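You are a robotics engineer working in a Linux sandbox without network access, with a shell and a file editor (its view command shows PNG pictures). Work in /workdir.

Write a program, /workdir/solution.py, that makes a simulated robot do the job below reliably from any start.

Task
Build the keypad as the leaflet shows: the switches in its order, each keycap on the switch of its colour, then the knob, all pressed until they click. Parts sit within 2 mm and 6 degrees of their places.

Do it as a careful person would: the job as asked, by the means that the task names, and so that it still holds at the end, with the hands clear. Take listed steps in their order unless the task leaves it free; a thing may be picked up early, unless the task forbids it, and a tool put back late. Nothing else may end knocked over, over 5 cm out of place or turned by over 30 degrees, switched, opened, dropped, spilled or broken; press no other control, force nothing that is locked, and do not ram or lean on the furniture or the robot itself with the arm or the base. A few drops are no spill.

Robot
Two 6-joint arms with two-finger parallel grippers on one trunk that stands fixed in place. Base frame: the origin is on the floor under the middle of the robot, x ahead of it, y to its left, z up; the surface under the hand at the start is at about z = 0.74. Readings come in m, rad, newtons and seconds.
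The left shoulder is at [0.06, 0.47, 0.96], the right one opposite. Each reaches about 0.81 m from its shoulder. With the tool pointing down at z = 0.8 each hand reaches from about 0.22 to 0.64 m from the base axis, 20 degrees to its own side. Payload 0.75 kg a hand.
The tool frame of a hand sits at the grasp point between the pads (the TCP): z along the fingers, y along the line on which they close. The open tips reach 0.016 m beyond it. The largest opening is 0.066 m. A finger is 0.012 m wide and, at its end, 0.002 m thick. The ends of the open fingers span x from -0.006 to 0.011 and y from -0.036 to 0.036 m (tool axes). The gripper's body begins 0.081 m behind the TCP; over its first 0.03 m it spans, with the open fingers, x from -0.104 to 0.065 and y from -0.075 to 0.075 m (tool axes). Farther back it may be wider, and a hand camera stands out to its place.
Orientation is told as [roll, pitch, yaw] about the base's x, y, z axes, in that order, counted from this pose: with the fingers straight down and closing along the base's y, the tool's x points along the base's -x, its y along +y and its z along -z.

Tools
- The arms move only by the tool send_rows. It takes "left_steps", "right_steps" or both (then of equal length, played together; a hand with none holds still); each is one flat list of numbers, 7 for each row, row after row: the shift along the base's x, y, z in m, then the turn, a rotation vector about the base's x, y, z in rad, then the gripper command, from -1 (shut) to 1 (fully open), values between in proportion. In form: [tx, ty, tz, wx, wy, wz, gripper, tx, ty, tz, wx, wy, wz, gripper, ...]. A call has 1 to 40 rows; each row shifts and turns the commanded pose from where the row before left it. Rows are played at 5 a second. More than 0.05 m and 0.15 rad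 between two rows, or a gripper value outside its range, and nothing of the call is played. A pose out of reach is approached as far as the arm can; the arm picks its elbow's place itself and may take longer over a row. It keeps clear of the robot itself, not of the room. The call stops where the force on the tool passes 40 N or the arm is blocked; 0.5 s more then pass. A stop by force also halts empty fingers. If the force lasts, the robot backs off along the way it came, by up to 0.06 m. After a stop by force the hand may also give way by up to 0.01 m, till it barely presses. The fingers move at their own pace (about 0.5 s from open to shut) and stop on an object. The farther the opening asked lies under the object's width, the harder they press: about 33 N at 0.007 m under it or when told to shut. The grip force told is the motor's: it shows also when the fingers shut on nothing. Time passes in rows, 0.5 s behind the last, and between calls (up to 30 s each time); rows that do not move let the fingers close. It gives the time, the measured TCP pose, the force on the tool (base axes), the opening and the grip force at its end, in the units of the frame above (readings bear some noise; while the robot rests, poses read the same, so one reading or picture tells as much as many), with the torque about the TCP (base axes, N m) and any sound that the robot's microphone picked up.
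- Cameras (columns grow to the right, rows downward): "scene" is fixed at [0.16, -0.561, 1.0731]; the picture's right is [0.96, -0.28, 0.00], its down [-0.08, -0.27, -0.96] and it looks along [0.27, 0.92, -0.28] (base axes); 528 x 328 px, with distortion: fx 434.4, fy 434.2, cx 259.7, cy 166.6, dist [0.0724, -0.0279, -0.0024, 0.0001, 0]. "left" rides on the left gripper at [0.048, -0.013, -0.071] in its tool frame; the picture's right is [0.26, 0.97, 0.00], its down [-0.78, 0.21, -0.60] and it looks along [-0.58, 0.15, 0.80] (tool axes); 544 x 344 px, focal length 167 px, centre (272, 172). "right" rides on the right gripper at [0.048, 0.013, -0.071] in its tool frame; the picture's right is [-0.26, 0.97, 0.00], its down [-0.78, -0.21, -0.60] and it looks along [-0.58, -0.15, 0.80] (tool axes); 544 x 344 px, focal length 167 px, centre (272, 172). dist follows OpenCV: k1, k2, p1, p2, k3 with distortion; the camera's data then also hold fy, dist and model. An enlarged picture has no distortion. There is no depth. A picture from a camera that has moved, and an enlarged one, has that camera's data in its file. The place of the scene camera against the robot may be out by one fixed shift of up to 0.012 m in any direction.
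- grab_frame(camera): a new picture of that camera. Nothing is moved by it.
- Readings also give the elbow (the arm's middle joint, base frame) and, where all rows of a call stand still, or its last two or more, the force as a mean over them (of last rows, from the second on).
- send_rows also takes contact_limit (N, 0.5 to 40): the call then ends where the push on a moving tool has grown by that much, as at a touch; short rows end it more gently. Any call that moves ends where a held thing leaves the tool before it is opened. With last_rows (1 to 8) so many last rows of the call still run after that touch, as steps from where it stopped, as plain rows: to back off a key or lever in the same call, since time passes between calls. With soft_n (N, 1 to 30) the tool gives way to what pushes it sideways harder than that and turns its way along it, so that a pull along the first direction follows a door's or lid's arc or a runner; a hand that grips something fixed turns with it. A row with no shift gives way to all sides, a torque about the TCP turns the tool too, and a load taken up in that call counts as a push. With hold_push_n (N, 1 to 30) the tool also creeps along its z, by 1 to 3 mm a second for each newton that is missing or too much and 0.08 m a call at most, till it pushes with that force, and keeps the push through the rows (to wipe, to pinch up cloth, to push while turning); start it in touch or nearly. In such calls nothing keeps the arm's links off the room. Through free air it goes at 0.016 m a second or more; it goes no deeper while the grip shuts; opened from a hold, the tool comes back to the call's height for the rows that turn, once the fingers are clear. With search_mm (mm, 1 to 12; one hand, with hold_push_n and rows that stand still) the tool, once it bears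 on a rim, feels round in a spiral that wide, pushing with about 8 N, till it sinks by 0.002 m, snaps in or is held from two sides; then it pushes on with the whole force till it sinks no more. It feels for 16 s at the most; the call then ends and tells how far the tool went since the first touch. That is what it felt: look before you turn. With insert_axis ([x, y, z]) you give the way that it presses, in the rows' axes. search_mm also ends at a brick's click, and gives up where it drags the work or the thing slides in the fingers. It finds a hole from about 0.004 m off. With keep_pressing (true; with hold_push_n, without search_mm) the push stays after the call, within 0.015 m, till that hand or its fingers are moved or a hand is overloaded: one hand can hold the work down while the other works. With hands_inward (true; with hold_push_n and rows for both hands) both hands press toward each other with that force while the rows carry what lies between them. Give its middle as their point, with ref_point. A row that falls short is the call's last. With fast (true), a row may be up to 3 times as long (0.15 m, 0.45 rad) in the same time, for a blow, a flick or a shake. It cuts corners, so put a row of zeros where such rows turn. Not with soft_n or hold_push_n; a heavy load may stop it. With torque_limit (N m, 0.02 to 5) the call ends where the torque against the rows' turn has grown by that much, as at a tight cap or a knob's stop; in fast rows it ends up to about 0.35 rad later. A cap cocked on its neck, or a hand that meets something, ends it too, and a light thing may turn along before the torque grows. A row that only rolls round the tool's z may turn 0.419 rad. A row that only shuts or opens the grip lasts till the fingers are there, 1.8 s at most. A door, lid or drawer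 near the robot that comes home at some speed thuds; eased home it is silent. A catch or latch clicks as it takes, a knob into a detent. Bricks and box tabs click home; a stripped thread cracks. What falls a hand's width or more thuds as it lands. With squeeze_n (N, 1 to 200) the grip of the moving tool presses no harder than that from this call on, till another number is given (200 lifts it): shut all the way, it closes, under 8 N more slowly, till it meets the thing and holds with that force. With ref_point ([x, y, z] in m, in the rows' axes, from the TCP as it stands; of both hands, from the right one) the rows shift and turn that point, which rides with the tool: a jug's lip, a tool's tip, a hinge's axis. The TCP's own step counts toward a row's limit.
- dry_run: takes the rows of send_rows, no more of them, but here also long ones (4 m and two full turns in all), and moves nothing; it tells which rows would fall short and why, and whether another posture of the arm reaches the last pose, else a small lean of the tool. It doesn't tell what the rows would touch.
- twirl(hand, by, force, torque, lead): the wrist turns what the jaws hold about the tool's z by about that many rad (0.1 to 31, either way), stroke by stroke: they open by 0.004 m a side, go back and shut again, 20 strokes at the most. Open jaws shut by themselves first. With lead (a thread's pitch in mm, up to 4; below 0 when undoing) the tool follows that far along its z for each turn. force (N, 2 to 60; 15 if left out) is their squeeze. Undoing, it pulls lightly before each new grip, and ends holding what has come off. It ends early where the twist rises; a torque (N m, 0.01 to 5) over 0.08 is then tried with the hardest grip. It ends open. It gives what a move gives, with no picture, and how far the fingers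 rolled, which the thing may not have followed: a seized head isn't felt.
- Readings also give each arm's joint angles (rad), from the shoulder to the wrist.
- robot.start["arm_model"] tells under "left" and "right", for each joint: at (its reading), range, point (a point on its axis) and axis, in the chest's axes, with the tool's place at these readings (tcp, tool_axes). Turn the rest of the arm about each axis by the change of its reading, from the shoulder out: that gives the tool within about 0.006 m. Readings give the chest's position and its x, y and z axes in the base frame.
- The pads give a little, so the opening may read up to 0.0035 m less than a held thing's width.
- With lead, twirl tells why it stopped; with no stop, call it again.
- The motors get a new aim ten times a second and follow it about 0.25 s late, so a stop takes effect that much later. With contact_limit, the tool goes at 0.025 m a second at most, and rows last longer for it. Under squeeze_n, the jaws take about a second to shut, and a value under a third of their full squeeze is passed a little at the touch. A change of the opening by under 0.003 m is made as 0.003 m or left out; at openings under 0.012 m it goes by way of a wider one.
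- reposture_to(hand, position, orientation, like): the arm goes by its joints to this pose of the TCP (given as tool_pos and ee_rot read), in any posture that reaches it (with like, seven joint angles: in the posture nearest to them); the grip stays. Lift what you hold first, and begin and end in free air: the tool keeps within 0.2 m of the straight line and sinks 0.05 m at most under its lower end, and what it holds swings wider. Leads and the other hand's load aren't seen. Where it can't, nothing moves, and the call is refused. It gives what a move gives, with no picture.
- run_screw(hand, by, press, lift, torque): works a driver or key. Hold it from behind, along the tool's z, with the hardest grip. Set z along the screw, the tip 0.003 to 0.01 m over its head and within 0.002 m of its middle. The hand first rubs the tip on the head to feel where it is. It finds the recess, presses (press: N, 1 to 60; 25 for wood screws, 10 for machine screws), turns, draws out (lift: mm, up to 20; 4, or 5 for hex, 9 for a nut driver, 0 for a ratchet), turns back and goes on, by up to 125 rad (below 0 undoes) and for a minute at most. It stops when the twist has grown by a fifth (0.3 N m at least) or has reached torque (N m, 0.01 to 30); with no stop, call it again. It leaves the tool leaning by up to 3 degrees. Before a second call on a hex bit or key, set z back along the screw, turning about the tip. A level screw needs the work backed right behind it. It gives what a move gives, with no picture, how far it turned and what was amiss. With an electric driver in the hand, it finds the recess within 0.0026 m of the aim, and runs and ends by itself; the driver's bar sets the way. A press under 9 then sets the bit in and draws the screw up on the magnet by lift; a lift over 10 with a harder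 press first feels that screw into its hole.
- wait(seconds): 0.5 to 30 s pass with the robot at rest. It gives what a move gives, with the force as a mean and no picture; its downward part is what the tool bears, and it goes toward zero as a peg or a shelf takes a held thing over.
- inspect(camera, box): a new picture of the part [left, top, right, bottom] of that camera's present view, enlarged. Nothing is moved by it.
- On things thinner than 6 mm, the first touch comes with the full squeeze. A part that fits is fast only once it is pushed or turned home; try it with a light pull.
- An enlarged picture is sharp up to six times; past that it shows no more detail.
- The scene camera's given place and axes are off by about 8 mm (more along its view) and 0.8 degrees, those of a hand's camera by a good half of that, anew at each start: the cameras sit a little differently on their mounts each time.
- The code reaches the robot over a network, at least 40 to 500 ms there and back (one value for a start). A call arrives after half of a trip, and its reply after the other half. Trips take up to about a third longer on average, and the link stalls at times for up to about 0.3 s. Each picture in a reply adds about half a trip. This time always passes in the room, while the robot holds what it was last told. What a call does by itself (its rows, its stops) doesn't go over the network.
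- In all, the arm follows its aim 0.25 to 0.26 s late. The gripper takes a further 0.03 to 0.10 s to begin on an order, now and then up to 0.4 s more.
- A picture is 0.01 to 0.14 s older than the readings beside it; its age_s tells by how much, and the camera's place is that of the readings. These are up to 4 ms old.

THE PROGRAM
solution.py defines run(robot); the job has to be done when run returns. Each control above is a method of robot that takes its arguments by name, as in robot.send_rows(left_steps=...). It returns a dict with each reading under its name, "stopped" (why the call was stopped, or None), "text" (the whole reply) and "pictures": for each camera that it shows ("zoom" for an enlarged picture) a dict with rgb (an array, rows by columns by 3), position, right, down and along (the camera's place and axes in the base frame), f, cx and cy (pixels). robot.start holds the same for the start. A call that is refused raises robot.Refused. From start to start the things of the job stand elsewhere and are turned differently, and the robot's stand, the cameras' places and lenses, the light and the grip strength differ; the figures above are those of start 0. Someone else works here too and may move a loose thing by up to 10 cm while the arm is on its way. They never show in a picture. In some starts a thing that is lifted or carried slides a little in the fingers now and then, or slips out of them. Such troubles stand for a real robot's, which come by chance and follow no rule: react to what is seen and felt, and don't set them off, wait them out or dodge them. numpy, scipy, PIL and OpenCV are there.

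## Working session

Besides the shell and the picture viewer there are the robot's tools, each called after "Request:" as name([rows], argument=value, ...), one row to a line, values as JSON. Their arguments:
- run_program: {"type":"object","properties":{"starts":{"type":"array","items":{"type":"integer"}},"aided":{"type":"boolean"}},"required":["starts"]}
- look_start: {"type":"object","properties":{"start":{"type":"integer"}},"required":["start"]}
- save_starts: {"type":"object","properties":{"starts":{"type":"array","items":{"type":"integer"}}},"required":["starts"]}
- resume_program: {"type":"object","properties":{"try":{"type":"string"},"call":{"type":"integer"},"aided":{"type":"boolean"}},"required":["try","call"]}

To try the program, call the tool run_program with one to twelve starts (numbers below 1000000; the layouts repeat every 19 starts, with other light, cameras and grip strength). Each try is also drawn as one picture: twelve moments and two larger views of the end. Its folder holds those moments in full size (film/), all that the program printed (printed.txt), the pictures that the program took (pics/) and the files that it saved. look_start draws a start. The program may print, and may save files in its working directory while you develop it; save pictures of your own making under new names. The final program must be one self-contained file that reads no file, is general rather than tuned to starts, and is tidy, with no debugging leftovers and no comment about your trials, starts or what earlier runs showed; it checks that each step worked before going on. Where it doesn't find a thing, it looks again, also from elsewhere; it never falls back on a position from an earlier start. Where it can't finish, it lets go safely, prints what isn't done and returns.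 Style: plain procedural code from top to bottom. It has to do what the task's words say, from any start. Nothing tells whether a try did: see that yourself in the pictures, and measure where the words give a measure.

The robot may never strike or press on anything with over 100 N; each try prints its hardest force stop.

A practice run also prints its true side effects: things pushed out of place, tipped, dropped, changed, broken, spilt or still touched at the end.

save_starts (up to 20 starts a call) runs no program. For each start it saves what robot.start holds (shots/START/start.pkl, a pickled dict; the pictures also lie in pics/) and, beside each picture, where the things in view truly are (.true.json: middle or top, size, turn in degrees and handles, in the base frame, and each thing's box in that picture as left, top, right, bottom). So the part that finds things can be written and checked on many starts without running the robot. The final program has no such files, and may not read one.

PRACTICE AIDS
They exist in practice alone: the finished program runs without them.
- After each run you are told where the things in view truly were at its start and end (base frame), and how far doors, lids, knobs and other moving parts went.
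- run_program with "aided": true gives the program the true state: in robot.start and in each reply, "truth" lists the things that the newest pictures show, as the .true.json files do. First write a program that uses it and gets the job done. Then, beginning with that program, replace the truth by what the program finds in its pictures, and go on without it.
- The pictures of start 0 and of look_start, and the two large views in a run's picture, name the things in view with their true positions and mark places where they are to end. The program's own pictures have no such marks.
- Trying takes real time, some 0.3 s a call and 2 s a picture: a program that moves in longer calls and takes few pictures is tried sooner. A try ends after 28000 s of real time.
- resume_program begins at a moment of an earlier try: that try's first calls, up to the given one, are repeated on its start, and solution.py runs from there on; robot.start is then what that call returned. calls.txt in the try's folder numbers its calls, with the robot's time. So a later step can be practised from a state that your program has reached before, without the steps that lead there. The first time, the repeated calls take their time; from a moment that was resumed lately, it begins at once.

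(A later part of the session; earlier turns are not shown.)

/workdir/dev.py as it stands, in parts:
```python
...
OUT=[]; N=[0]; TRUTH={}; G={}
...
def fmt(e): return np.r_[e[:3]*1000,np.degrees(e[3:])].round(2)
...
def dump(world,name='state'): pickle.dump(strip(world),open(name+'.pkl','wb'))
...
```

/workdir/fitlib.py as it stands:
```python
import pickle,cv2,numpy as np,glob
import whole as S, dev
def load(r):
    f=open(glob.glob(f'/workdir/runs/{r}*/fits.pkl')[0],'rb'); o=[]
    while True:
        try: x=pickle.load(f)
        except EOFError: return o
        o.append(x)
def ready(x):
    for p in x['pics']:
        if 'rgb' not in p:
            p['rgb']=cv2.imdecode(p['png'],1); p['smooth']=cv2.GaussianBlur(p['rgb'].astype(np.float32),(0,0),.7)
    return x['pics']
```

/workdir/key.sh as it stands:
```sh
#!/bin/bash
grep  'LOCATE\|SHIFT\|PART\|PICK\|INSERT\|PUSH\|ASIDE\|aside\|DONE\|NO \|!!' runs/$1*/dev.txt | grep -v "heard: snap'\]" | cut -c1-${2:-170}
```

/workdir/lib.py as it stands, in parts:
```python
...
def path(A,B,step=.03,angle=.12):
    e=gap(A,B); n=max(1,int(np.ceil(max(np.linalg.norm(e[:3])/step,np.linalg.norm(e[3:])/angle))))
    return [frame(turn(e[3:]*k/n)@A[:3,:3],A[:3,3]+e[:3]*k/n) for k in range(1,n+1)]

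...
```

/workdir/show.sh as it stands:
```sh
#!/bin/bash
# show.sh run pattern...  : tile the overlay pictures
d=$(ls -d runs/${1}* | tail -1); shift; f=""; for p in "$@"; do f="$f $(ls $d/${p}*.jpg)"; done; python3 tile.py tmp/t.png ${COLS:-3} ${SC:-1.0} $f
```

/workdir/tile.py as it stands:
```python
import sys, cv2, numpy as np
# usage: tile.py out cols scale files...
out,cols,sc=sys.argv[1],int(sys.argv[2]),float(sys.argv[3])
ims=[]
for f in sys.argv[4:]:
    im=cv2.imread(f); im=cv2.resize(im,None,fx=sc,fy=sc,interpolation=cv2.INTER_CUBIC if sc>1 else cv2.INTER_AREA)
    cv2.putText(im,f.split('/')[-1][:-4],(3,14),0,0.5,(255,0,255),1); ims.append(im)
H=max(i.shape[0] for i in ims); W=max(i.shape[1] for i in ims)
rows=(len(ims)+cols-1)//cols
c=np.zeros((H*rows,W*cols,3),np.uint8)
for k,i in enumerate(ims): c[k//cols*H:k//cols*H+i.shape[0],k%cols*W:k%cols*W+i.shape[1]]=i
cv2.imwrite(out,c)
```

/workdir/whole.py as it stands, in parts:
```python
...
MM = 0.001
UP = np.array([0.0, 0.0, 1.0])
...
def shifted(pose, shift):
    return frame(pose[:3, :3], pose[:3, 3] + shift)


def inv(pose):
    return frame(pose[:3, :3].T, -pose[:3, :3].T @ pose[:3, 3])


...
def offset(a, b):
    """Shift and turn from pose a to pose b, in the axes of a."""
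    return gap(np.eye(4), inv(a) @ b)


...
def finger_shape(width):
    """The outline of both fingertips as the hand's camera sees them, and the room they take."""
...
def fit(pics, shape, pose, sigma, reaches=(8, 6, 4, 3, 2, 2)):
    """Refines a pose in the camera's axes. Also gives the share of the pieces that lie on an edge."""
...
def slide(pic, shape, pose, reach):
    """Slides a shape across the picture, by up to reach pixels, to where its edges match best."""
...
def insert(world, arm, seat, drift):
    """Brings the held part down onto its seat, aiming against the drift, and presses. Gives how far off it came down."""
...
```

Request:
run_program(starts=[229,231,232,233,234,235,236,237,238,240,242,243])

```text
start 229: the program ran to its end; ended at 776 s after 623 calls; force stops 0; side effects: none; picture: runs/027_start229/film.png
truly, at the start (base frame, m): keypad case middle [0.478, 0.172, 0.756], turned 177.0 degrees; green key switch middle [0.421, 0.045, 0.748], turned -179.0 degrees; green keycap middle [0.363, 0.046, 0.746], turned -147.0 degrees; red key switch middle [0.393, 0.107, 0.748], turned 50.0 degrees; red keycap middle [0.369, 0.249, 0.746], turned 123.0 degrees; white key switch middle [0.406, -0.126, 0.748], turned 168.0 degrees; white keycap middle [0.438, -0.002, 0.746], turned -63.0 degrees; blue key switch middle [0.292, 0.03, 0.748], turned -98.0 degrees; blue keycap middle [0.33, 0.145, 0.746], turned -49.0 degrees; yellow key switch middle [0.402, -0.015, 0.748], turned 177.0 degrees; yellow keycap middle [0.531, 0.024, 0.746], turned -180.0 degrees; keypad knob middle [0.418, 0.349, 0.748], turned -135.0 degrees; keypad leaflet middle [0.71, 0.109, 0.873], turned -89.0 degrees
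truly, at the end (base frame, m): keypad case middle [0.476, 0.171, 0.756], turned 176.0 degrees; green key switch middle [0.531, 0.166, 0.762], turned -4.0 degrees; green keycap middle [0.531, 0.166, 0.772], turned 87.0 degrees; red key switch middle [0.512, 0.167, 0.762], turned 86.0 degrees; red keycap middle [0.512, 0.167, 0.772], turned 176.0 degrees; white key switch middle [0.493, 0.168, 0.762], turned 176.0 degrees; white keycap middle [0.493, 0.168, 0.772], turned 176.0 degrees; blue keycap middle [0.474, 0.169, 0.772], turned -4.0 degrees; yellow key switch middle [0.455, 0.171, 0.762], turned 177.0 degrees; yellow keycap middle [0.455, 0.171, 0.772], turned -94.0 degrees; keypad knob middle [0.42, 0.173, 0.769], turned -156.0 degrees
truly, parts that move: speaker volume knob turns from 0 (shut) to 270 (open) degrees: 0 at the start, 0 to 0 on the way, 0 at the end
The keypad is built.

start 231: the program ran to its end; ended at 1000 s after 848 calls; force stops 0; side effects: none; picture: runs/027_start231/film.png
truly, at the start (base frame, m): keypad case middle [0.385, 0.07, 0.756], turned 82.0 degrees; green key switch middle [0.585, 0.114, 0.748], turned -47.0 degrees; green keycap middle [0.39, 0.347, 0.746], turned 50.0 degrees; red key switch middle [0.491, -0.065, 0.748], turned -126.0 degrees; red keycap middle [0.571, 0.156, 0.746], turned -43.0 degrees; white key switch middle [0.494, 0.11, 0.748], turned -133.0 degrees; white keycap middle [0.596, 0.387, 0.746], turned -166.0 degrees; blue key switch middle [0.537, 0.091, 0.748], turned -145.0 degrees; blue keycap middle [0.536, 0.371, 0.746], turned -96.0 degrees; yellow key switch middle [0.344, -0.122, 0.748], turned -20.0 degrees; yellow keycap middle [0.417, 0.25, 0.746],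 turned 46.0 degrees; keypad knob middle [0.571, 0.231, 0.748], turned 143.0 degrees
truly, at the end (base frame, m): keypad case middle [0.386, 0.069, 0.756], turned 82.0 degrees; green keycap middle [0.376, 0.015, 0.772], turned -7.0 degrees; red key switch middle [0.379, 0.034, 0.762], turned 172.0 degrees; red keycap middle [0.379, 0.034, 0.772], turned -100.0 degrees; white key switch middle [0.381, 0.052, 0.762], turned 172.0 degrees; white keycap middle [0.381, 0.052, 0.772], turned 172.0 degrees; blue keycap middle [0.384, 0.071, 0.772], turned -98.0 degrees; yellow key switch middle [0.387, 0.09, 0.762], turned -8.0 degrees; yellow keycap middle [0.387, 0.09, 0.772], turned -8.0 degrees; keypad knob middle [0.391, 0.125, 0.769], turned 123.0 degrees
The keypad is built.

start 232: the program ran to its end; ended at 670 s after 556 calls; force stops 1, the hardest at 40 N; side effects: none; picture: runs/027_start232/film.png
truly, at the start (base frame, m): keypad case middle [0.237, 0.037, 0.756], turned 87.0 degrees; green key switch middle [0.23, -0.077, 0.748], turned -166.0 degrees; green keycap middle [0.449, 0.266, 0.746], turned 75.0 degrees; red key switch middle [0.398, 0.185, 0.748], turned -36.0 degrees; red keycap middle [0.318, 0.156, 0.746], turned -53.0 degrees; white key switch middle [0.336, 0.053, 0.748], turned -85.0 degrees; white keycap middle [0.288, 0.369, 0.746], turned 161.0 degrees; blue key switch middle [0.332, 0.214, 0.748], turned 105.0 degrees; blue keycap middle [0.264, 0.313, 0.746], turned -103.0 degrees; yellow key switch middle [0.456, 0.093, 0.748], turned 72.0 degrees; yellow keycap middle [0.348, 0.108, 0.746], turned -47.0 degrees; keypad knob middle [0.32, 0.012, 0.748], turned 66.0 degrees; keypad leaflet middle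 [0.622, 0.106, 0.873], turned -102.0 degrees
truly, at the end (base frame, m): keypad case middle [0.269, 0.036, 0.756], turned 87.0 degrees; green key switch middle [0.265, -0.019, 0.762], turned -93.0 degrees; green keycap middle [0.265, 0.0, 0.771], turned 87.0 degrees; red key switch middle [0.265, 0.0, 0.762], turned -93.0 degrees; red keycap middle [0.318, 0.156, 0.746], turned -53.0 degrees; white key switch middle [0.266, 0.019, 0.762], turned -93.0 degrees; white keycap middle [0.288, 0.369, 0.746], turned 161.0 degrees; blue key switch middle [0.267, 0.038, 0.762], turned 87.0 degrees; yellow key switch middle [0.268, 0.057, 0.762], turned 177.0 degrees; yellow keycap middle [0.348, 0.108, 0.746], turned -47.0 degrees; keypad knob middle [0.32, 0.012, 0.748], turned 66.0 degrees; speaker volume knob middle [0.525, -0.495, 0.91], turned to 0.0 degrees (shut 0.0, open 270.0); black speaker middle [0.522, -0.545, 0.825], turned -93.0 degrees
truly, parts that move: speaker volume knob turns from 0 (shut) to 270 (open) degrees: 0 at the start, 0 to 0 on the way, 0 at the end
Not done: green cap, red cap, white cap, blue cap, yellow cap, black knob

start 233: the program ran to its end; ended at 934 s after 671 calls; force stops 0; side effects: none; picture: runs/027_start233/film.png
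truly, at the start (base frame, m): keypad case middle [0.45, 0.027, 0.756], turned -167.0 degrees; green key switch middle [0.403, 0.312, 0.748], turned 174.0 degrees; green keycap middle [0.541, -0.073, 0.746], turned 164.0 degrees; red key switch middle [0.422, 0.127, 0.748], turned -14.0 degrees; red keycap middle [0.506, 0.242, 0.746], turned -4.0 degrees; white key switch middle [0.336, -0.005, 0.748], turned -128.0 degrees; white keycap middle [0.503, 0.109, 0.746], turned -77.0 degrees; blue key switch middle [0.321, -0.068, 0.748], turned -126.0 degrees; blue keycap middle [0.475, 0.153, 0.746], turned 140.0 degrees; yellow key switch middle [0.479, -0.052, 0.748], turned 97.0 degrees; yellow keycap middle [0.621, 0.019, 0.746], turned 165.0 degrees; keypad knob middle [0.447, 0.22, 0.748], turned -92.0 degrees; keypad leaflet middle [0.769, 0.126, 0.873], turned -97.0 degrees
truly, at the end (base frame, m): keypad case middle [0.399, 0.068, 0.756], turned -167.0 degrees; green key switch middle [0.453, 0.078, 0.762], turned -167.0 degrees; green keycap middle [0.453, 0.078, 0.772], turned -77.0 degrees; red key switch middle [0.435, 0.074, 0.762], turned -77.0 degrees; red keycap middle [0.435, 0.074, 0.772], turned 13.0 degrees; white keycap middle [0.416, 0.07, 0.772], turned -78.0 degrees; blue keycap middle [0.398, 0.066, 0.772], turned -167.0 degrees; yellow key switch middle [0.379, 0.061, 0.762], turned 103.0 degrees; yellow keycap middle [0.379, 0.061, 0.772], turned 103.0 degrees; keypad knob middle [0.345, 0.054, 0.769], turned -113.0 degrees
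truly, parts that move: speaker volume knob turns from 0 (shut) to 270 (open) degrees: 0 at the start, 0 to 0 on the way, 0 at the end
The keypad is built.

start 234: the program ran to its end; ended at 1076 s after 722 calls; force stops 0; side effects: none; picture: runs/027_start234/film.png
truly, at the start (base frame, m): keypad case middle [0.365, 0.163, 0.756], turned -172.0 degrees; green key switch middle [0.391, 0.099, 0.748], turned -43.0 degrees; green keycap middle [0.295, 0.022, 0.746], turned 112.0 degrees; red key switch middle [0.25, 0.264, 0.748], turned -112.0 degrees; red keycap middle [0.447, 0.248, 0.746], turned -2.0 degrees; white key switch middle [0.329, 0.066, 0.748], turned 39.0 degrees; white keycap middle [0.229, 0.037, 0.746], turned 43.0 degrees; blue key switch middle [0.345, -0.032, 0.748], turned 2.0 degrees; blue keycap middle [0.245, 0.159, 0.746], turned -167.0 degrees; yellow key switch middle [0.403, 0.058, 0.748], turned 117.0 degrees; yellow keycap middle [0.479, -0.016, 0.746], turned 174.0 degrees; keypad knob middle [0.418, 0.297, 0.748], turned -168.0 degrees; keypad leaflet middle [0.639, 0.182, 0.873], turned -96.0 degrees
truly, at the end (base frame, m): keypad case middle [0.362, 0.164, 0.756], turned -173.0 degrees; green key switch middle [0.417, 0.169, 0.762], turned 7.0 degrees; green keycap middle [0.417, 0.169, 0.772], turned -172.0 degrees; red keycap middle [0.398, 0.166, 0.772], turned 8.0 degrees; white key switch middle [0.379, 0.164, 0.762], turned 97.0 degrees; white keycap middle [0.379, 0.164, 0.772], turned 8.0 degrees; blue key switch middle [0.36, 0.161, 0.762], turned -83.0 degrees; blue keycap middle [0.36, 0.161, 0.772], turned -172.0 degrees; yellow key switch middle [0.341, 0.159, 0.762],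 turned -172.0 degrees; yellow keycap middle [0.341, 0.159, 0.772], turned 99.0 degrees; keypad knob middle [0.307, 0.154, 0.769], turned 165.0 degrees; speaker volume knob middle [0.575, -0.495, 0.91], turned to 0.0 degrees (shut 0.0, open 270.0)
truly, parts that move: speaker volume knob turns from 0 (shut) to 270 (open) degrees: 0 at the start, 0 to 0 on the way, 0 at the end
The keypad is built.

start 235: the program ran to its end; ended at 903 s after 669 calls; force stops 0; side effects: none; picture: runs/027_start235/film.png
truly, at the start (base frame, m): keypad case middle [0.456, 0.06, 0.756], turned -113.0 degrees; green key switch middle [0.279, 0.039, 0.748], turned 92.0 degrees; green keycap middle [0.357, 0.047, 0.746], turned 91.0 degrees; red key switch middle [0.311, -0.005, 0.748], turned -169.0 degrees; red keycap middle [0.434, 0.342, 0.746], turned 66.0 degrees; white key switch middle [0.476, -0.054, 0.748], turned -9.0 degrees; white keycap middle [0.532, 0.194, 0.746], turned -55.0 degrees; blue key switch middle [0.457, -0.133, 0.748], turned -166.0 degrees; blue keycap middle [0.423, 0.21, 0.746], turned 158.0 degrees; yellow key switch middle [0.346, 0.135, 0.748], turned -56.0 degrees; yellow keycap middle [0.296, 0.173, 0.746], turned 92.0 degrees; keypad knob middle [0.344, 0.175, 0.748], turned 94.0 degrees
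truly, at the end (base frame, m): keypad case middle [0.456, 0.06, 0.756], turned -112.0 degrees; green key switch middle [0.478, 0.111, 0.762], turned 68.0 degrees; green keycap middle [0.478, 0.111, 0.772], turned 67.0 degrees; red key switch middle [0.471, 0.093, 0.762], turned 158.0 degrees; red keycap middle [0.471, 0.093, 0.772], turned -23.0 degrees; white keycap middle [0.464, 0.075, 0.772], turned 157.0 degrees; blue key switch middle [0.457, 0.058, 0.762], turned -22.0 degrees; blue keycap middle [0.457, 0.058, 0.772], turned -112.0 degrees; yellow key switch middle [0.45, 0.04, 0.762], turned -22.0 degrees; yellow keycap middle [0.45, 0.04, 0.772], turned 68.0 degrees; keypad knob middle [0.436, 0.008, 0.769], turned -60.0 degrees; speaker volume knob middle [0.625, -0.495, 0.91], turned to 0.0 degrees (shut 0.0, open 270.0)
truly, parts that move: speaker volume knob turns from 0 (shut) to 270 (open) degrees: 0 at the start, 0 to 0 on the way, 0 at the end
The keypad is built.

start 236: the program ran to its end; ended at 805 s after 626 calls; force stops 0; side effects: none; picture: runs/027_start236/film.png
truly, at the start (base frame, m): keypad case middle [0.338, 0.14, 0.756], turned 163.0 degrees; green key switch middle [0.424, -0.047, 0.748], turned 71.0 degrees; green keycap middle [0.313, 0.361, 0.746], turned -75.0 degrees; red key switch middle [0.552, 0.072, 0.748], turned -33.0 degrees; red keycap middle [0.462, 0.101, 0.746], turned -62.0 degrees; white key switch middle [0.373, 0.298, 0.748], turned 102.0 degrees; white keycap middle [0.299, 0.054, 0.746], turned -71.0 degrees; blue key switch middle [0.396, 0.06, 0.748], turned 54.0 degrees; blue keycap middle [0.466, 0.165, 0.746], turned -71.0 degrees; yellow key switch middle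 [0.473, -0.114, 0.748], turned -82.0 degrees; yellow keycap middle [0.349, 0.066, 0.746], turned -105.0 degrees; keypad knob middle [0.28, 0.238, 0.748], turned 38.0 degrees
truly, at the end (base frame, m): keypad case middle [0.338, 0.139, 0.756], turned 162.0 degrees; green key switch middle [0.39, 0.121, 0.762], turned 163.0 degrees; green keycap middle [0.372, 0.126, 0.771], turned -108.0 degrees; red key switch middle [0.372, 0.126, 0.762], turned -108.0 degrees; red keycap middle [0.462, 0.101, 0.746], turned -62.0 degrees; white key switch middle [0.354, 0.132, 0.762], turned 71.0 degrees; white keycap middle [0.299, 0.054, 0.746], turned -71.0 degrees; blue key switch middle [0.336, 0.138, 0.762], turned 71.0 degrees; blue keycap middle [0.466, 0.165, 0.746], turned -71.0 degrees; yellow key switch middle [0.317, 0.144, 0.762], turned -18.0 degrees; yellow keycap middle [0.349, 0.066, 0.746], turned -105.0 degrees; keypad knob middle [0.28, 0.238, 0.748], turned 38.0 degrees; speaker volume knob middle [0.625, -0.495, 0.91], turned to 0.0 degrees (shut 0.0, open 270.0)
truly, parts that move: speaker volume knob turns from 0 (shut) to 270 (open) degrees: 0 at the start, 0 to 0 on the way, 0 at the end
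Not done: green cap, red cap, white cap, blue cap, yellow cap, black knob

start 237: the program ran to its end; ended at 902 s after 783 calls; force stops 0; side effects: none; picture: runs/027_start237/film.png
truly, at the start (base frame, m): keypad case middle [0.455, 0.181, 0.756], turned -175.0 degrees; green key switch middle [0.526, 0.017, 0.748], turned 88.0 degrees; green keycap middle [0.408, -0.009, 0.746], turned -136.0 degrees; red key switch middle [0.415, -0.103, 0.748], turned 157.0 degrees; red keycap middle [0.437, 0.06, 0.746], turned -150.0 degrees; white key switch middle [0.331, -0.052, 0.748], turned -33.0 degrees; white keycap middle [0.306, 0.308, 0.746], turned 123.0 degrees; blue key switch middle [0.383, 0.257, 0.748], turned -145.0 degrees; blue keycap middle [0.341, 0.141, 0.746], turned -66.0 degrees; yellow key switch middle [0.372, 0.039, 0.748], turned 157.0 degrees; yellow keycap middle [0.523, 0.273, 0.746], turned -76.0 degrees; keypad knob middle [0.344, 0.353, 0.748], turned -40.0 degrees; keypad leaflet middle [0.701, 0.194, 0.873], turned -96.0 degrees
truly, at the end (base frame, m): keypad case middle [0.456, 0.181, 0.756], turned -175.0 degrees; green key switch middle [0.511, 0.183, 0.762], turned 5.0 degrees; green keycap middle [0.529, 0.185, 0.765], turned -85.0 degrees; red key switch middle [0.492, 0.182, 0.762], turned 95.0 degrees; red keycap middle [0.437, 0.06, 0.746], turned -150.0 degrees; white key switch middle [0.473, 0.18, 0.762], turned 95.0 degrees; white keycap middle [0.306, 0.308, 0.746], turned 123.0 degrees; blue key switch middle [0.454, 0.178, 0.762], turned -85.0 degrees; blue keycap middle [0.341, 0.141, 0.746], turned -66.0 degrees; yellow key switch middle [0.435, 0.177, 0.762], turned -175.0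 degrees; yellow keycap middle [0.523, 0.273, 0.746], turned -76.0 degrees; keypad knob middle [0.344, 0.353, 0.748], turned -40.0 degrees; speaker volume knob middle [0.625, -0.495, 0.91], turned to 0.0 degrees (shut 0.0, open 270.0)
truly, parts that move: speaker volume knob turns from 0 (shut) to 270 (open) degrees: 0 at the start, 0 to 0 on the way, 0 at the end
Not done: green cap, red cap, white cap, blue cap, yellow cap, black knob

start 238: the program ran to its end; ended at 177 s after 92 calls; force stops 0; side effects: none; picture: runs/027_start238/film.png
truly, at the start (base frame, m): keypad case middle [0.503, 0.22, 0.756], turned 117.0 degrees; green key switch middle [0.417, 0.05, 0.748], turned 100.0 degrees; green keycap middle [0.375, 0.167, 0.746], turned -108.0 degrees; red key switch middle [0.319, -0.068, 0.748], turned -25.0 degrees; red keycap middle [0.395, 0.245, 0.746], turned -93.0 degrees; white key switch middle [0.378, 0.048, 0.748], turned 118.0 degrees; white keycap middle [0.309, 0.028, 0.746], turned -54.0 degrees; blue key switch middle [0.352, -0.029, 0.748], turned 45.0 degrees; blue keycap middle [0.56, 0.379, 0.746], turned -156.0 degrees; yellow key switch middle [0.529, -0.032, 0.748], turned -141.0 degrees; yellow keycap middle [0.602, 0.178, 0.746], turned -71.0 degrees; keypad knob middle [0.313, 0.24, 0.748], turned 117.0 degrees; keypad leaflet middle [0.76, 0.181, 0.873], turned -93.0 degrees
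truly, at the end (base frame, m): keypad case middle [0.503, 0.22, 0.756], turned 117.0 degrees; green key switch middle [0.426, -0.049, 0.748], turned 100.0 degrees; green keycap middle [0.375, 0.167, 0.746], turned -108.0 degrees; red key switch middle [0.319, -0.068, 0.748], turned -25.0 degrees; red keycap middle [0.395, 0.245, 0.746], turned -93.0 degrees; white key switch middle [0.378, 0.048, 0.748], turned 118.0 degrees; white keycap middle [0.309, 0.028, 0.746], turned -54.0 degrees; blue key switch middle [0.352, -0.029, 0.748], turned 45.0 degrees; blue keycap middle [0.56, 0.379, 0.746], turned -156.0 degrees; yellow key switch middle [0.529, -0.032, 0.748], turned -141.0 degrees
truly, parts that move: speaker volume knob turns from 0 (shut) to 270 (open) degrees: 0 at the start, 0 to 0 on the way, 0 at the end
Not done: green switch, red switch, white switch, blue switch, yellow switch, green cap, red cap, white cap, blue cap, yellow cap, black knob

start 240: the program ran to its end; ended at 1023 s after 641 calls; force stops 0; side effects: none; picture: runs/027_start240/film.png
truly, at the start (base frame, m): keypad case middle [0.346, -0.006, 0.756], turned -176.0 degrees; green key switch middle [0.452, 0.165, 0.748], turned 137.0 degrees; green keycap middle [0.367, 0.426, 0.746], turned 110.0 degrees; red key switch middle [0.323, 0.163, 0.748], turned -132.0 degrees; red keycap middle [0.402, 0.18, 0.746], turned 81.0 degrees; white key switch middle [0.411, -0.072, 0.748], turned 127.0 degrees; white keycap middle [0.529, 0.22, 0.746], turned -158.0 degrees; blue key switch middle [0.285, 0.261, 0.748], turned 5.0 degrees; blue keycap middle [0.265, 0.204, 0.746], turned -137.0 degrees; yellow key switch middle [0.573, -0.073, 0.748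], turned 35.0 degrees; yellow keycap middle [0.542, 0.32, 0.746], turned -111.0 degrees; keypad knob middle [0.492, 0.005, 0.748], turned -136.0 degrees; keypad leaflet middle [0.726, 0.129, 0.873], turned -92.0 degrees
truly, at the end (base frame, m): keypad case middle [0.344, -0.006, 0.756], turned -176.0 degrees; green key switch middle [0.399, -0.004, 0.762], turned 4.0 degrees; green keycap middle [0.399, -0.004, 0.772], turned 5.0 degrees; red keycap middle [0.38, -0.005, 0.772], turned 94.0 degrees; white keycap middle [0.361, -0.007, 0.772], turned 95.0 degrees; blue keycap middle [0.342, -0.008, 0.772], turned -86.0 degrees; yellow key switch middle [0.323, -0.009, 0.762], turned 94.0 degrees; yellow keycap middle [0.323, -0.009, 0.772], turned -176.0 degrees; keypad knob middle [0.288, -0.012, 0.769], turned -153.0 degrees; speaker volume knob middle [0.625, -0.495, 0.91], turned to 0.0 degrees (shut 0.0, open 270.0)
truly, parts that move: speaker volume knob turns from 0 (shut) to 270 (open) degrees: 0 at the start, 0 to 0 on the way, 0 at the end
The keypad is built.

start 242: the program ran to its end; ended at 710 s after 474 calls; force stops 0; side effects: none; picture: runs/027_start242/film.png
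truly, at the start (base frame, m): keypad case middle [0.421, 0.156, 0.756], turned 118.0 degrees; green key switch middle [0.348, 0.017, 0.748], turned 16.0 degrees; green keycap middle [0.442, 0.362, 0.746], turned 180.0 degrees; red key switch middle [0.285, 0.166, 0.748], turned -111.0 degrees; red keycap middle [0.3, 0.34, 0.746], turned -23.0 degrees; white key switch middle [0.332, 0.129, 0.748], turned 80.0 degrees; white keycap middle [0.325, 0.187, 0.746], turned -84.0 degrees; blue key switch middle [0.264, 0.282, 0.748], turned -128.0 degrees; blue keycap middle [0.238, 0.377, 0.746], turned -28.0 degrees; yellow key switch middle [0.319, -0.044, 0.748], turned 100.0 degrees; yellow keycap middle [0.396, 0.286, 0.746], turned -106.0 degrees; keypad knob middle [0.352, 0.323, 0.748], turned -123.0 degrees; keypad leaflet middle [0.597, 0.245, 0.873], turned -91.0 degrees
truly, at the end (base frame, m): keypad case middle [0.421, 0.156, 0.756], turned 118.0 degrees; green key switch middle [0.445, 0.106, 0.762], turned 28.0 degrees; green keycap middle [0.436, 0.123, 0.771], turned -62.0 degrees; red key switch middle [0.436, 0.123, 0.762], turned -152.0 degrees; white key switch middle [0.427, 0.14, 0.762], turned 28.0 degrees; white keycap middle [0.325, 0.187, 0.746], turned -84.0 degrees; blue key switch middle [0.418, 0.157, 0.762], turned -152.0 degrees; yellow key switch middle [0.409, 0.174, 0.762], turned 118.0 degrees; yellow keycap middle [0.396, 0.286, 0.746], turned -106.0 degrees; keypad knob middle [0.352, 0.323, 0.748], turned -123.0 degrees; speaker volume knob middle [0.575, -0.445, 0.91], turned to 0.0 degrees (shut 0.0, open 270.0); keypad leaflet middle [0.597, 0.245, 0.873], turned -91.0 degrees; black speaker middle [0.572, -0.495, 0.825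], turned -93.0 degrees
truly, parts that move: speaker volume knob turns from 0 (shut) to 270 (open) degrees: 0 at the start, 0 to 0 on the way, 0 at the end
Not done: green cap, red cap, white cap, blue cap, yellow cap, black knob

start 243: the program ran to its end; ended at 657 s after 607 calls; force stops 0; side effects: none; picture: runs/027_start243/film.png
truly, at the start (base frame, m): keypad case middle [0.434, 0.066, 0.756], turned -90.0 degrees; green key switch middle [0.491, 0.237, 0.748], turned 75.0 degrees; green keycap middle [0.525, -0.003, 0.746], turned 130.0 degrees; red key switch middle [0.313, 0.073, 0.748], turned -21.0 degrees; red keycap middle [0.36, 0.17, 0.746], turned -50.0 degrees; white key switch middle [0.363, 0.079, 0.748], turned 130.0 degrees; white keycap middle [0.294, -0.066, 0.746], turned -100.0 degrees; blue key switch middle [0.287, -0.026, 0.748], turned 34.0 degrees; blue keycap middle [0.366, 0.126, 0.746], turned -113.0 degrees; yellow key switch middle [0.514, 0.141, 0.748], turned -61.0 degrees; yellow keycap middle [0.417, 0.191, 0.746], turned 119.0 degrees; keypad knob middle [0.512, 0.087, 0.748], turned -55.0 degrees; keypad leaflet middle [0.691, 0.176, 0.873], turned -88.0 degrees
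truly, at the end (base frame, m): keypad case middle [0.434, 0.066, 0.756], turned -88.0 degrees; green key switch middle [0.434, 0.121, 0.762], turned 2.0 degrees; green keycap middle [0.434, 0.121, 0.772], turned -179.0 degrees; red key switch middle [0.435, 0.102, 0.762], turned -88.0 degrees; red keycap middle [0.435, 0.102, 0.772], turned -88.0 degrees; white key switch middle [0.436, 0.083, 0.762], turned 92.0 degrees; white keycap middle [0.436, 0.083, 0.772], turned -89.0 degrees; blue key switch middle [0.436, 0.064, 0.762], turned 2.0 degrees; blue keycap middle [0.436, 0.064, 0.772], turned -178.0 degrees; yellow key switch middle [0.437, 0.045, 0.762], turned 92.0 degrees; yellow keycap middle [0.437, 0.045, 0.772], turned 93.0 degrees; keypad knob middle [0.438, 0.01, 0.769], turned -66.0 degrees; speaker volume knob middle [0.625, -0.495, 0.91], turned to 0.0 degrees (shut 0.0, open 270.0)
truly, parts that move: speaker volume knob turns from 0 (shut) to 270 (open) degrees: 0 at the start, 0 to 0 on the way, 0 at the end
The keypad is built.
```

```bash
cd /workdir && grep -h "fit sight_keypad \[.* .* .* .* .*\] vs" runs/027*/dev.txt | awk -F'[][]' '{n=split($2,q," "); if(n==5){m=q[1]; if(q[2]>m)m=q[2]; if(q[3]>m)m=q[3]; a=(q[4]>q[5])?q[4]:q[5]; printf "%.2f %.2f %.2f\n", m-a, m, a}}' | sort -n | awk 'NR<=25 || NR%20==0' | tr '\n' '|'; echo; ./key.sh 027_start238; grep -v "^     \[" runs/027_start238/dev.txt | sed -n '30,200p' | grep -v "travel\|sweep" | cut -c1-220 | head -70
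```

```text
-0.02 0.88 0.90|-0.01 0.93 0.94|0.00 0.88 0.88|0.00 0.88 0.88|0.00 0.90 0.90|0.00 0.91 0.91|0.01 0.65 0.64|0.01 0.83 0.82|0.01 0.88 0.87|0.02 0.82 0.80|0.03 0.80 0.77|0.03 0.83 0.80|0.03 0.85 0.82|0.04 0.74 0.70|0.04 0.86 0.82|0.04 0.87 0.83|0.04 0.88 0.84|0.05 0.83 0.78|0.05 0.84 0.79|0.05 0.84 0.79|0.05 0.86 0.81|0.05 0.86 0.81|0.05 0.87 0.82|0.06 0.83 0.77|0.06 0.83 0.77|0.09 0.93 0.84|0.13 0.79 0.66|0.17 0.86 0.69|0.22 0.88 0.66|0.29 0.89 0.60|
LOCATE green switch
  PART green switch [412.53  41.67] 10
PICK left direct lean 0.0 twist -90 cost 0.01 0.01 radius 0.555
LOCATE green switch
  scan [007] right red(342,-86) blue(373,-46) yellow(559,-36) black(316,202) white(326,4) | all 10
  find_case 0.14 [686.   4.] 172
  scan [008] right green(384,134) green(433,30) red(343,-89) red(399,206) blue(374,-50) yellow(558,-42) black(320,197) white(328,0) white(395,25) | all 10
  find_case 0.22 [478. 256.] 88
  scan [009] right blue(556,336) yellow(560,-46) yellow(618,162) | all 11
  find_case 0.9 [514. 194.] 124
calibrate left 1.0 [-1.99 -0.29  7.71  0.07 -0.01 -0.1 ]
  scan [011] left green(418,28) blue(553,354) yellow(604,162) | all 11
  find_case 0.84 [504. 206.] 116
  fit locate_case [0.92 0.99 0.99 0.99 0.99 0.33 0.36 0.59 0.59 0.36] vs guess [-2.11 -2.42 -0.25 -3.82 -0.86 -1.65] tilt [0. 0. 0.] 0.0
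  fit locate_case [0.99] vs guess [-0.01  0.02  0.03 -0.15  0.03 -0.03] tilt [0. 0. 0.] 0.0
LOCATE green switch
  scan [014] left green(369,159) green(413,43) red(316,-76) red(388,237) yellow(526,-36) white(304,17) white(374,39) | all 12
  fit identify [0.23 0.26 0.26 0.23 0.46 0.32 0.3  0.32 0.28 0.73] vs guess [ 0.27 -0.09  3.61  0.78  0.19  1.08] tilt [ 4.   0.8 -0. ] -0.5
  scan [016] left green(410,41) red(316,-75) blue(347,-39) yellow(522,-40) yellow(587,164) white(372,37) | all 11
  fit identify [0.96 0.96 0.3  0.33 0.32 0.35 0.4  0.33 0.32 0.26] vs guess [ 0.72 -0.38 -2.29 -0.38  0.64 10.05] tilt [ 3.2  0.6 -0. ] -3.7
  PART green switch [412.53  41.67] 10
PICK left direct lean 0.0 twist -90 cost 0.01 0.01 radius 0.555
  fit sight_part [0.08] vs guess [ 2.28 -7.87  7.05  0.02 -0.03  1.86] tilt [ 3.6 -0.   0. ] -1.3
LOCATE green switch
  scan [019] left green(371,159) red(390,237) white(308,17) | all 8
  fit identify [0.22 0.28 0.21 0.26 0.34 0.32 0.27 0.28 0.26 0.78] vs guess [ 0.47 -0.29  1.1   0.25 -0.19  1.14] tilt [ 3.6 -0.   0. ] -1.3
  scan [021] left green(366,156) red(385,234) blue(544,367) yellow(524,-41) yellow(590,168) black(306,229) | all 10
  find_case 0.95 [498. 208.] 116
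  scan [022] left green(367,157) green(418,-62) red(313,-75) red(387,235) blue(346,-40) blue(547,366) yellow(593,168) white(303,16) black(307,230) white(324,-85) white(372,35) | all 12
  find_case 0.96 [500. 208.] 116
  scan [023] left green(367,158) green(418,-58) red(388,236) blue(345,-38) blue(551,368) yellow(522,-42) yellow(593,168) white(371,38) | all 12
  find_case 0.97 [500. 208.] 116
  scan [024] left blue(552,370) yellow(520,-39) yellow(593,170) | all 12
  find_case 0.17 [536. 148.] 120
  scan [025] right green(440,-64) yellow(544,-39) | all 12
  find_case 0.12 [680. -20.] 80
  scan [026] right green(372,122) green(441,-66) red(335,-95) red(386,191) blue(366,-56) yellow(546,-45) black(309,183) white(319,-8) white(385,18) | all 12
  find_case 0.14 [664.   2.] 168
  scan [027] right green(377,117) green(443,-73) red(392,186) blue(367,-59) blue(537,316) yellow(548,-49) white(388,14) | all 12
  find_case 0.86 [500. 180.] 124
  scan [028] right blue(544,309) yellow(550,-54) yellow(605,145) | all 12
  find_case 0.46 [512. 168.] 120
  scan [029] left green(369,157) green(424,-53) red(388,233) white(306,16) white(375,38) | all 12
  fit identify [0.21 0.26 0.22 0.26 0.38 0.31 0.32 0.28 0.26 0.78] vs guess [ 0.61  0.1   0.37 -0.99  0.49  0.7 ] tilt [ 3.4  0.1 -0. ] -2.4
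calibrate right 0.71 [-0.73  1.45 -2.29 -0.01 -0.01 -0.  ]
  scan [032] right green(377,134) green(438,-58) red(334,-83) blue(364,-44) yellow(542,-33) white(385,30) | all 12
  fit identify [0.74 0.75 0.28 0.33 0.26 0.28 0.37 0.24 0.24 0.26] vs guess [ 0.03  0.85 -0.58 -1.2  -2.77 -4.54] tilt [0. 0. 0.] 0.0
  scan [034] left green(375,163) red(396,240) blue(561,376) yellow(605,173) black(315,234) | all 11
  find_case 0.96 [510. 212.] 116
  scan [035] left green(375,164) green(427,-52) red(320,-64) red(395,241) blue(353,-29) blue(562,375) yellow(605,172) white(310,24) black(315,234) white(339,-76) white(380,42) | all 12
  find_case 0.96 [510. 212.] 116
  scan [036] left green(424,-44) red(396,244) blue(563,377) yellow(528,-33) yellow(605,174) | all 11
  find_case 0.96 [508. 216.] 116
  scan [037] left blue(563,380) yellow(604,177) | all 11
  find_case 0.12 [678. 382.] 172
  scan [038] right yellow(512,-48) | all 11
  find_case 0.12 [644. -26.] 80
  scan [039] right green(352,116) green(417,-74) red(315,-96) red(366,184) blue(344,-59) white(299,-11) white(363,13) | all 12
  find_case 0.15 [350.  24.] 24
  scan [040] right green(421,-76) blue(513,299) yellow(519,-56) yellow(570,134) | all 12
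  find_case 0.65 [484. 160.] 120
  scan [041] right yellow(574,132) | all 12
  find_case 0.15 [654. -36.] 84
  scan [042] left green(369,160) green(424,-52) red(388,237) white(307,21) white(375,42) | all 11
  fit identify [0.26 0.26 0.23 0.23 0.35 0.3  0.32 0.27 0.28 0.85] vs guess [ 1.36  0.15 -0.29 -0.15  0.24  1.  ] tilt [ 4.4 -0.3  0. ] -3.5
calibrate right 0.72 [-0.7   1.45 -2.4  -0.   -0.01 -0.01]
  scan [045] right green(431,-55) blue(355,-39) yellow(533,-30) white(311,12) white(376,38) | all 11
  fit identify [0.8  0.79 0.61 0.26 0.29 0.27 0.59 0.28 0.27 0.22] vs guess [ 0.18  0.4   1.14 -1.07 -0.39 13.34] tilt [ 1.3  2.7 -0. ] 1.3
```

```bash
cd /workdir && grep -h "^calibrate" runs/02[2-7]*/dev.txt | awk '{print $2,$3}' | sort | uniq -c | tr '\n' ';'; COLS=2 ./show.sh 027_start238 030_f 031_f 010_f 032_scan 2>/dev/null; ls runs/027_start238/*fingers*
```

```text
      1 left 0.91;      1 left 0.93;      1 left 0.94;      1 left 0.98;      4 left 0.99;     13 left 1.0;      2 right 0.69;      1 right 0.71;      3 right 0.72;      1 right 0.73;      1 right 0.75;      1 right 0.76;      3 right 0.8;      1 right 0.83;      1 right 0.89;      2 right 0.97;      1 right 0.99;      9 right 1.0;runs/027_start238/010_fingers.jpg
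runs/027_start238/031_fingers.jpg
runs/027_start238/044_fingers.jpg
```

View /workdir/tmp/t.png

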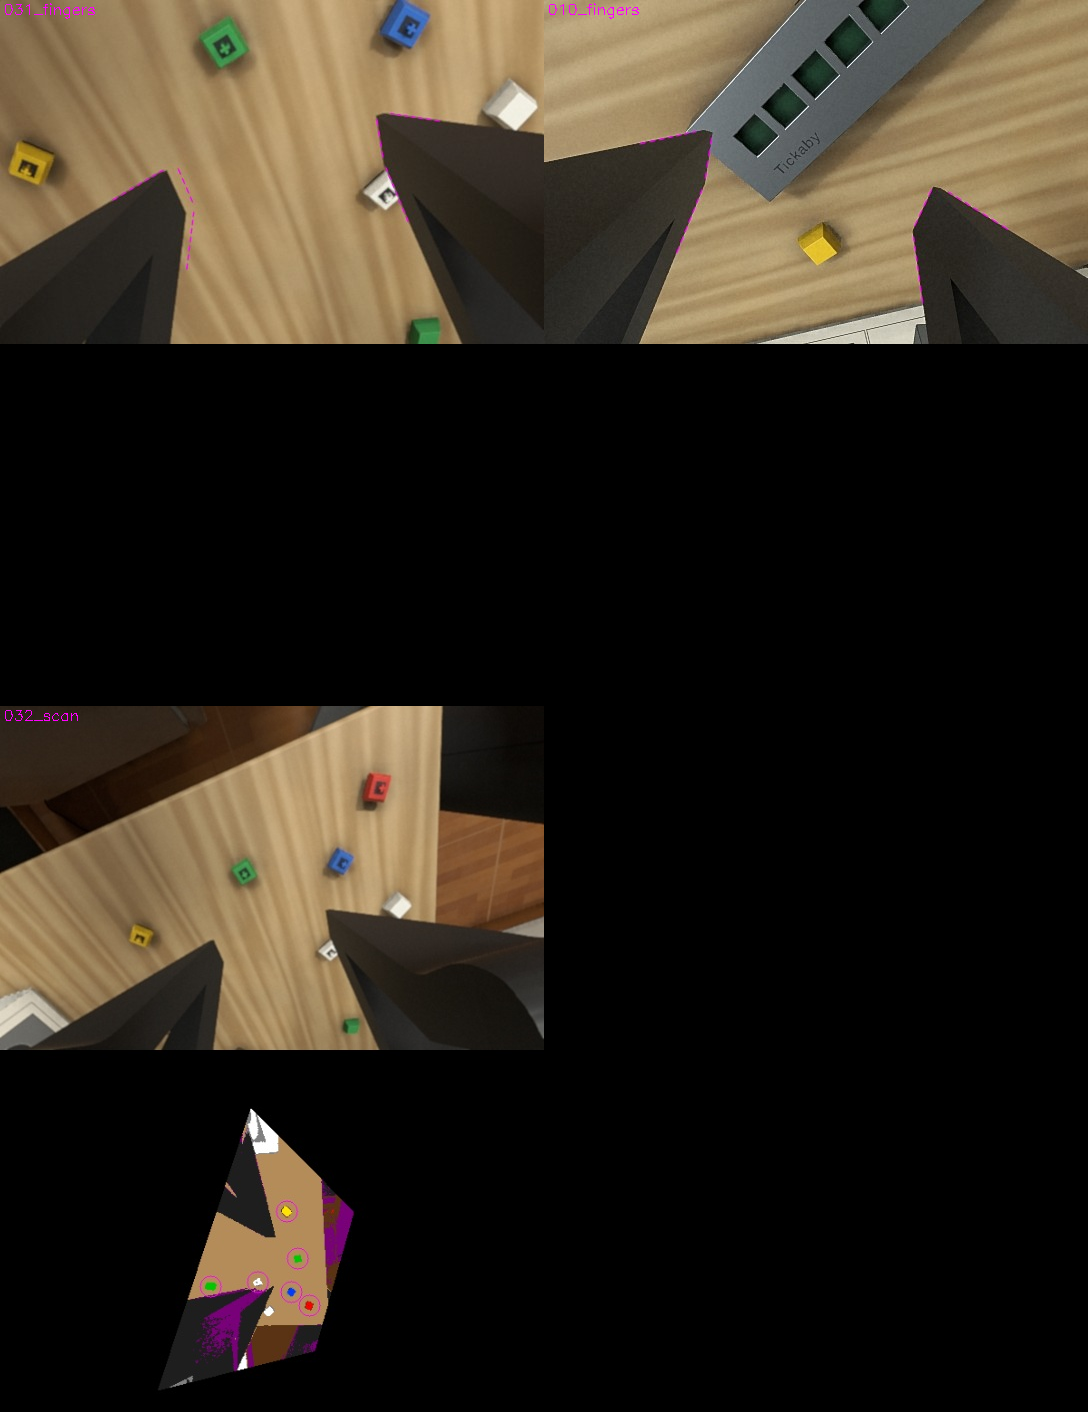

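```bash
cd /workdir && cat > tmp/t_cal.py <<'EOF'
import sys; sys.path.insert(0,'/workdir')
from fitlib import *
from whole import *
import os
dev.OUT.append(open('/dev/null','w'))
for d in sorted(glob.glob('runs/02[5-7]*/fits.pkl')):
    r=d.split('/')[1]
    for x in load(r):
        if x['name']!='fingers' or x['quality']>0.95: continue
        pic=ready(x)[0]; a=x['arm']; told=a['mount']; shape=finger_shape(a['width'])[0]
        out=[]
        for depth in range(-15,21,5):
            p,q=fit([pic], shape, slide(pic, shape, shifted(inv(told), depth * MM * UP), 75), [0.01] * 3 + [0.002] * 3)
            out.append((q,dev.fmt(offset(inv(told),p))[:3]))
        print(r,a['name'],round(a['width'],4),np.round([q for q,_ in out],2),max(out,key=lambda o:o[0])[1])
EOF
python3 tmp/t_cal.py
```

```text
025_start192 right 0.0399 [0.53 0.8  0.8  0.54 0.45 0.46 0.43 0.4 ] [-4.59 -3.67  9.38]
025_start194 left 0.04 [0.55 0.57 0.94 0.94 0.94 0.94 0.94 0.37] [ 6.21 -0.14 -3.72]
025_start195 right 0.04 [1.   0.69 0.49 0.5  0.46 0.41 0.36 0.49] [-4.19  4.28 15.02]
025_start195 right 0.04 [1.   0.76 0.44 0.46 0.42 0.42 0.42 0.52] [-4.19  4.28 15.02]
027_start229 left 0.04 [0.53 0.91 0.91 0.91 0.7  0.7  0.7  0.7 ] [-0.9  -1.93  2.27]
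027_start229 right 0.04 [0.55 0.8  0.8  0.8  0.72 0.54 0.46 0.42] [0.65 2.23 5.56]
027_start232 left 0.04 [0.53 0.93 0.93 0.93 0.61 0.6  0.55 0.53] [-0.44 -3.5   1.75]
027_start233 right 0.04 [0.53 0.7  0.89 0.89 0.73 0.54 0.45 0.44] [-5.25  4.92  0.69]
027_start236 right 0.04 [0.41 0.69 0.69 0.42 0.42 0.42 0.42 0.39] [-2.46 -0.15  9.99]
027_start236 right 0.04 [0.83 0.83 0.83 0.62 0.44 0.44 0.38 0.38] [-2.47 -0.14  9.85]
027_start238 right 0.04 [0.52 0.52 0.69 0.69 0.71 0.71 0.47 0.56] [-0.73  1.45 -2.29]
027_start238 right 0.04 [0.52 0.52 0.69 0.69 0.72 0.55 0.43 0.47] [-0.7   1.45 -2.4 ]
```

```bash
cd /workdir && python3 tile.py tmp/t.png 3 1.0 $(ls runs/027_start236/*fingers.jpg | tail -2) $(ls runs/027_start229/*fingers.jpg)  $(ls runs/025_start192/*fingers.jpg | tail -1) $(ls runs/027_start233/*fingers.jpg | tail -1)
```

```text
(no output)
```

View /workdir/tmp/t.png

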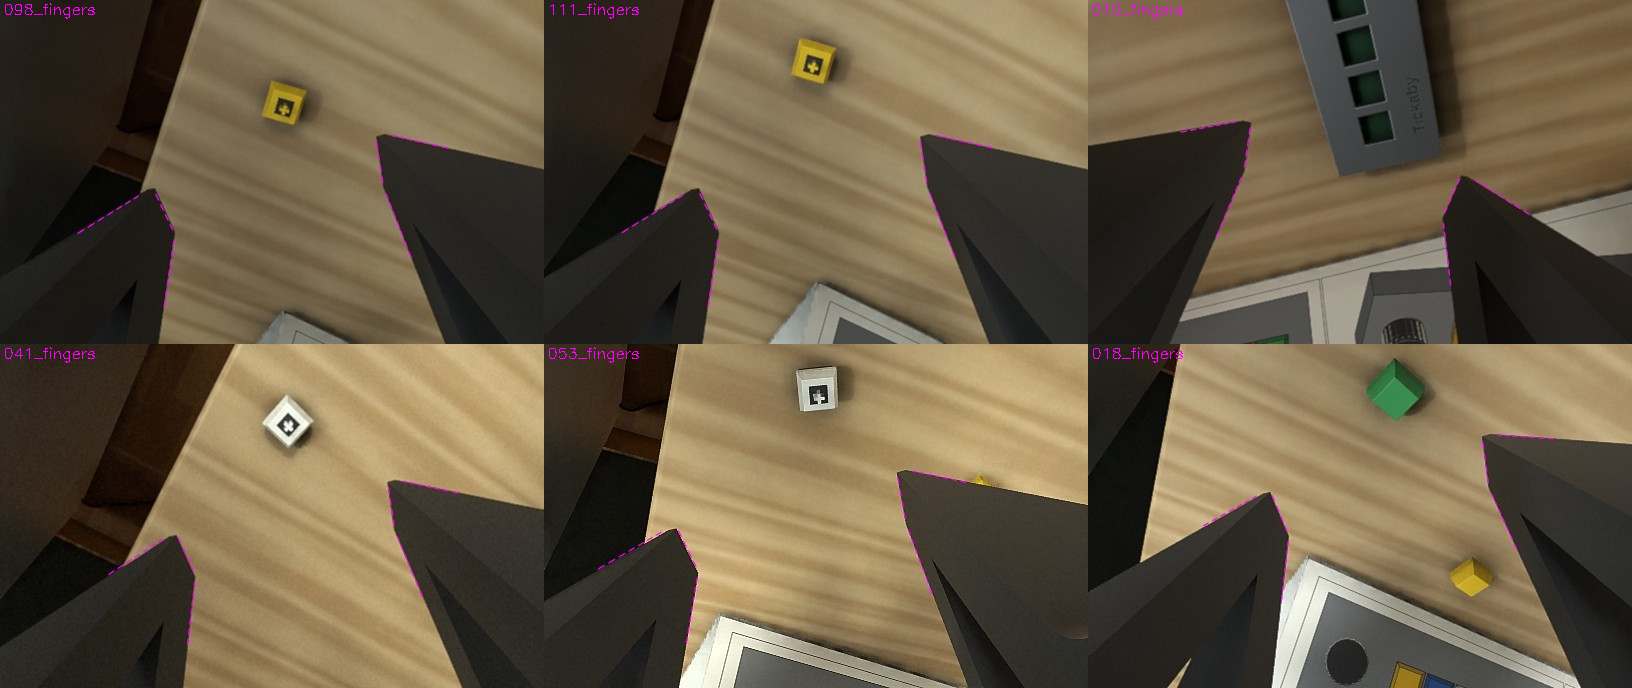

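```bash
cd /workdir && cat > tmp/t_cal.py <<'EOF'
import sys; sys.path.insert(0,'/workdir')
from fitlib import *
from whole import *
import os
dev.OUT.append(open('/dev/null','w'))
X=[]
for d in sorted(glob.glob('runs/02[5-7]*/fits.pkl')):
    r=d.split('/')[1]
    X+=[(r,x) for x in load(r) if x['name']=='fingers']
pickle.dump(X,open('tmp/fingers.pkl','wb'))
for r,x in X:
        pic=ready(x)[0]; a=x['arm']; told=a['mount']; shape=finger_shape(a['width'])[0]
        line_=[]
        starts=[slide(pic, shape, shifted(inv(told), depth * MM * UP), 75) for depth in range(-18,19,6)]
        for sig in (0.002,0.005):
          out=[]
          for s in starts:
            p,q=fit([pic], shape, s, [0.01] * 3 + [sig] * 3,(20,14,10,8,6,4,3,2,2))
            out.append((q,dev.fmt(offset(inv(told),p))))
          b=max(out,key=lambda o:o[0]); line_+=[f'{b[0]:.2f} n{sum(o[0]>b[0]-.03 for o in out)}',b[1].round(1)]
        if x['quality']<.99 or r[-1] in '13': print(r[4:],a['name'][0],f"{x['quality']:.2f}",*line_)
EOF
python3 tmp/t_cal.py
```

```text
start192 r 0.80 0.80 n4 [-4.6 -3.7  9.4 -0.  -0.   0.1] 0.86 n4 [-4.6 -3.7  9.6 -0.2 -0.1  0.3]
start194 l 0.94 0.94 n5 [ 6.2 -0.1 -3.7 -0.  -0.   0.1] 0.94 n5 [ 6.2 -0.2 -3.7 -0.1 -0.   0.2]
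start195 r 0.69 1.00 n3 [-4.2  4.3 15.  -0.1 -0.   0.1] 1.00 n3 [-4.2  4.2 15.  -0.1 -0.1  0.2]
start195 r 0.76 1.00 n3 [-4.2  4.3 15.  -0.1 -0.   0.1] 1.00 n3 [-4.2  4.2 15.  -0.1 -0.1  0.2]
start195 r 0.97 0.97 n4 [-4.2  4.3 15.  -0.1 -0.   0.1] 1.00 n3 [-4.2  4.2 15.  -0.1 -0.1  0.2]
start201 l 0.99 0.99 n3 [ 0.1 -3.7  7.3 -0.  -0.   0.1] 0.99 n3 [ 0.1 -3.7  7.3 -0.1 -0.1  0.1]
start201 r 1.00 1.00 n5 [-1.1 -0.9  4.6  0.  -0.  -0.1] 1.00 n4 [-1.1 -0.9  4.6  0.1 -0.  -0.2]
start203 r 1.00 1.00 n5 [-4.  -0.2 -0.  -0.  -0.   0.1] 1.00 n5 [-4.  -0.2 -0.  -0.1 -0.1  0.2]
start207 r 0.97 0.97 n5 [ 3.7 -2.7  4.5 -0.1  0.   0.1] 1.00 n5 [ 3.7 -2.8  4.4 -0.3 -0.   0.3]
start229 l 0.91 0.91 n6 [-0.9 -1.9  2.3  0.1 -0.  -0.1] 1.00 n5 [-0.9 -1.9  2.2  0.2 -0.1 -0.2]
start229 r 0.80 0.80 n4 [ 0.7  2.2  5.5 -0.1 -0.   0.1] 0.94 n4 [ 0.7  2.2  5.7 -0.3 -0.   0.4]
start231 l 1.00 1.00 n5 [ 3.5  4.4  2.2 -0.  -0.   0. ] 1.00 n5 [ 3.5  4.4  2.2 -0.1 -0.1  0.1]
start231 r 1.00 1.00 n5 [10.8 -2.4 -3.4  0.  -0.  -0. ] 1.00 n5 [10.8 -2.4 -3.4  0.  -0.  -0. ]
start232 l 0.93 0.93 n4 [-0.4 -3.5  1.8 -0.  -0.   0.1] 0.93 n3 [-0.4 -3.5  1.8 -0.1 -0.   0.2]
start233 l 1.00 1.00 n4 [ 1.9  0.7 -1.5  0.   0.  -0. ] 1.00 n4 [ 1.9  0.7 -1.5  0.   0.  -0. ]
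start233 r 0.89 0.89 n4 [-5.2  4.9  0.7 -0.1 -0.   0.1] 1.00 n4 [-5.2  4.9  0.8 -0.2  0.   0.4]
start236 r 0.69 0.69 n3 [-2.5 -0.2 10.   0.  -0.  -0. ] 0.80 n3 [-2.4 -0.1  9.7  0.1 -0.  -0.3]
start236 r 0.83 0.86 n6 [-2.5 -0.2  9.8  0.1  0.  -0.1] 0.91 n6 [-2.4 -0.1  9.6  0.1 -0.  -0.3]
start238 r 0.71 0.71 n5 [-0.7  1.5 -2.5 -0.  -0.  -0. ] 1.00 n4 [-2.6  1.1  2.8 -0.3 -0.   0.4]
start238 r 0.72 0.72 n4 [-2.5  1.2  3.  -0.1  0.   0.1] 0.99 n4 [-2.6  1.   2.7 -0.3 -0.   0.4]
start243 l 1.00 1.00 n4 [ 5.5  1.7 -8.1 -0.  -0.   0. ] 1.00 n4 [ 5.5  1.7 -8.1 -0.  -0.1  0.1]
```

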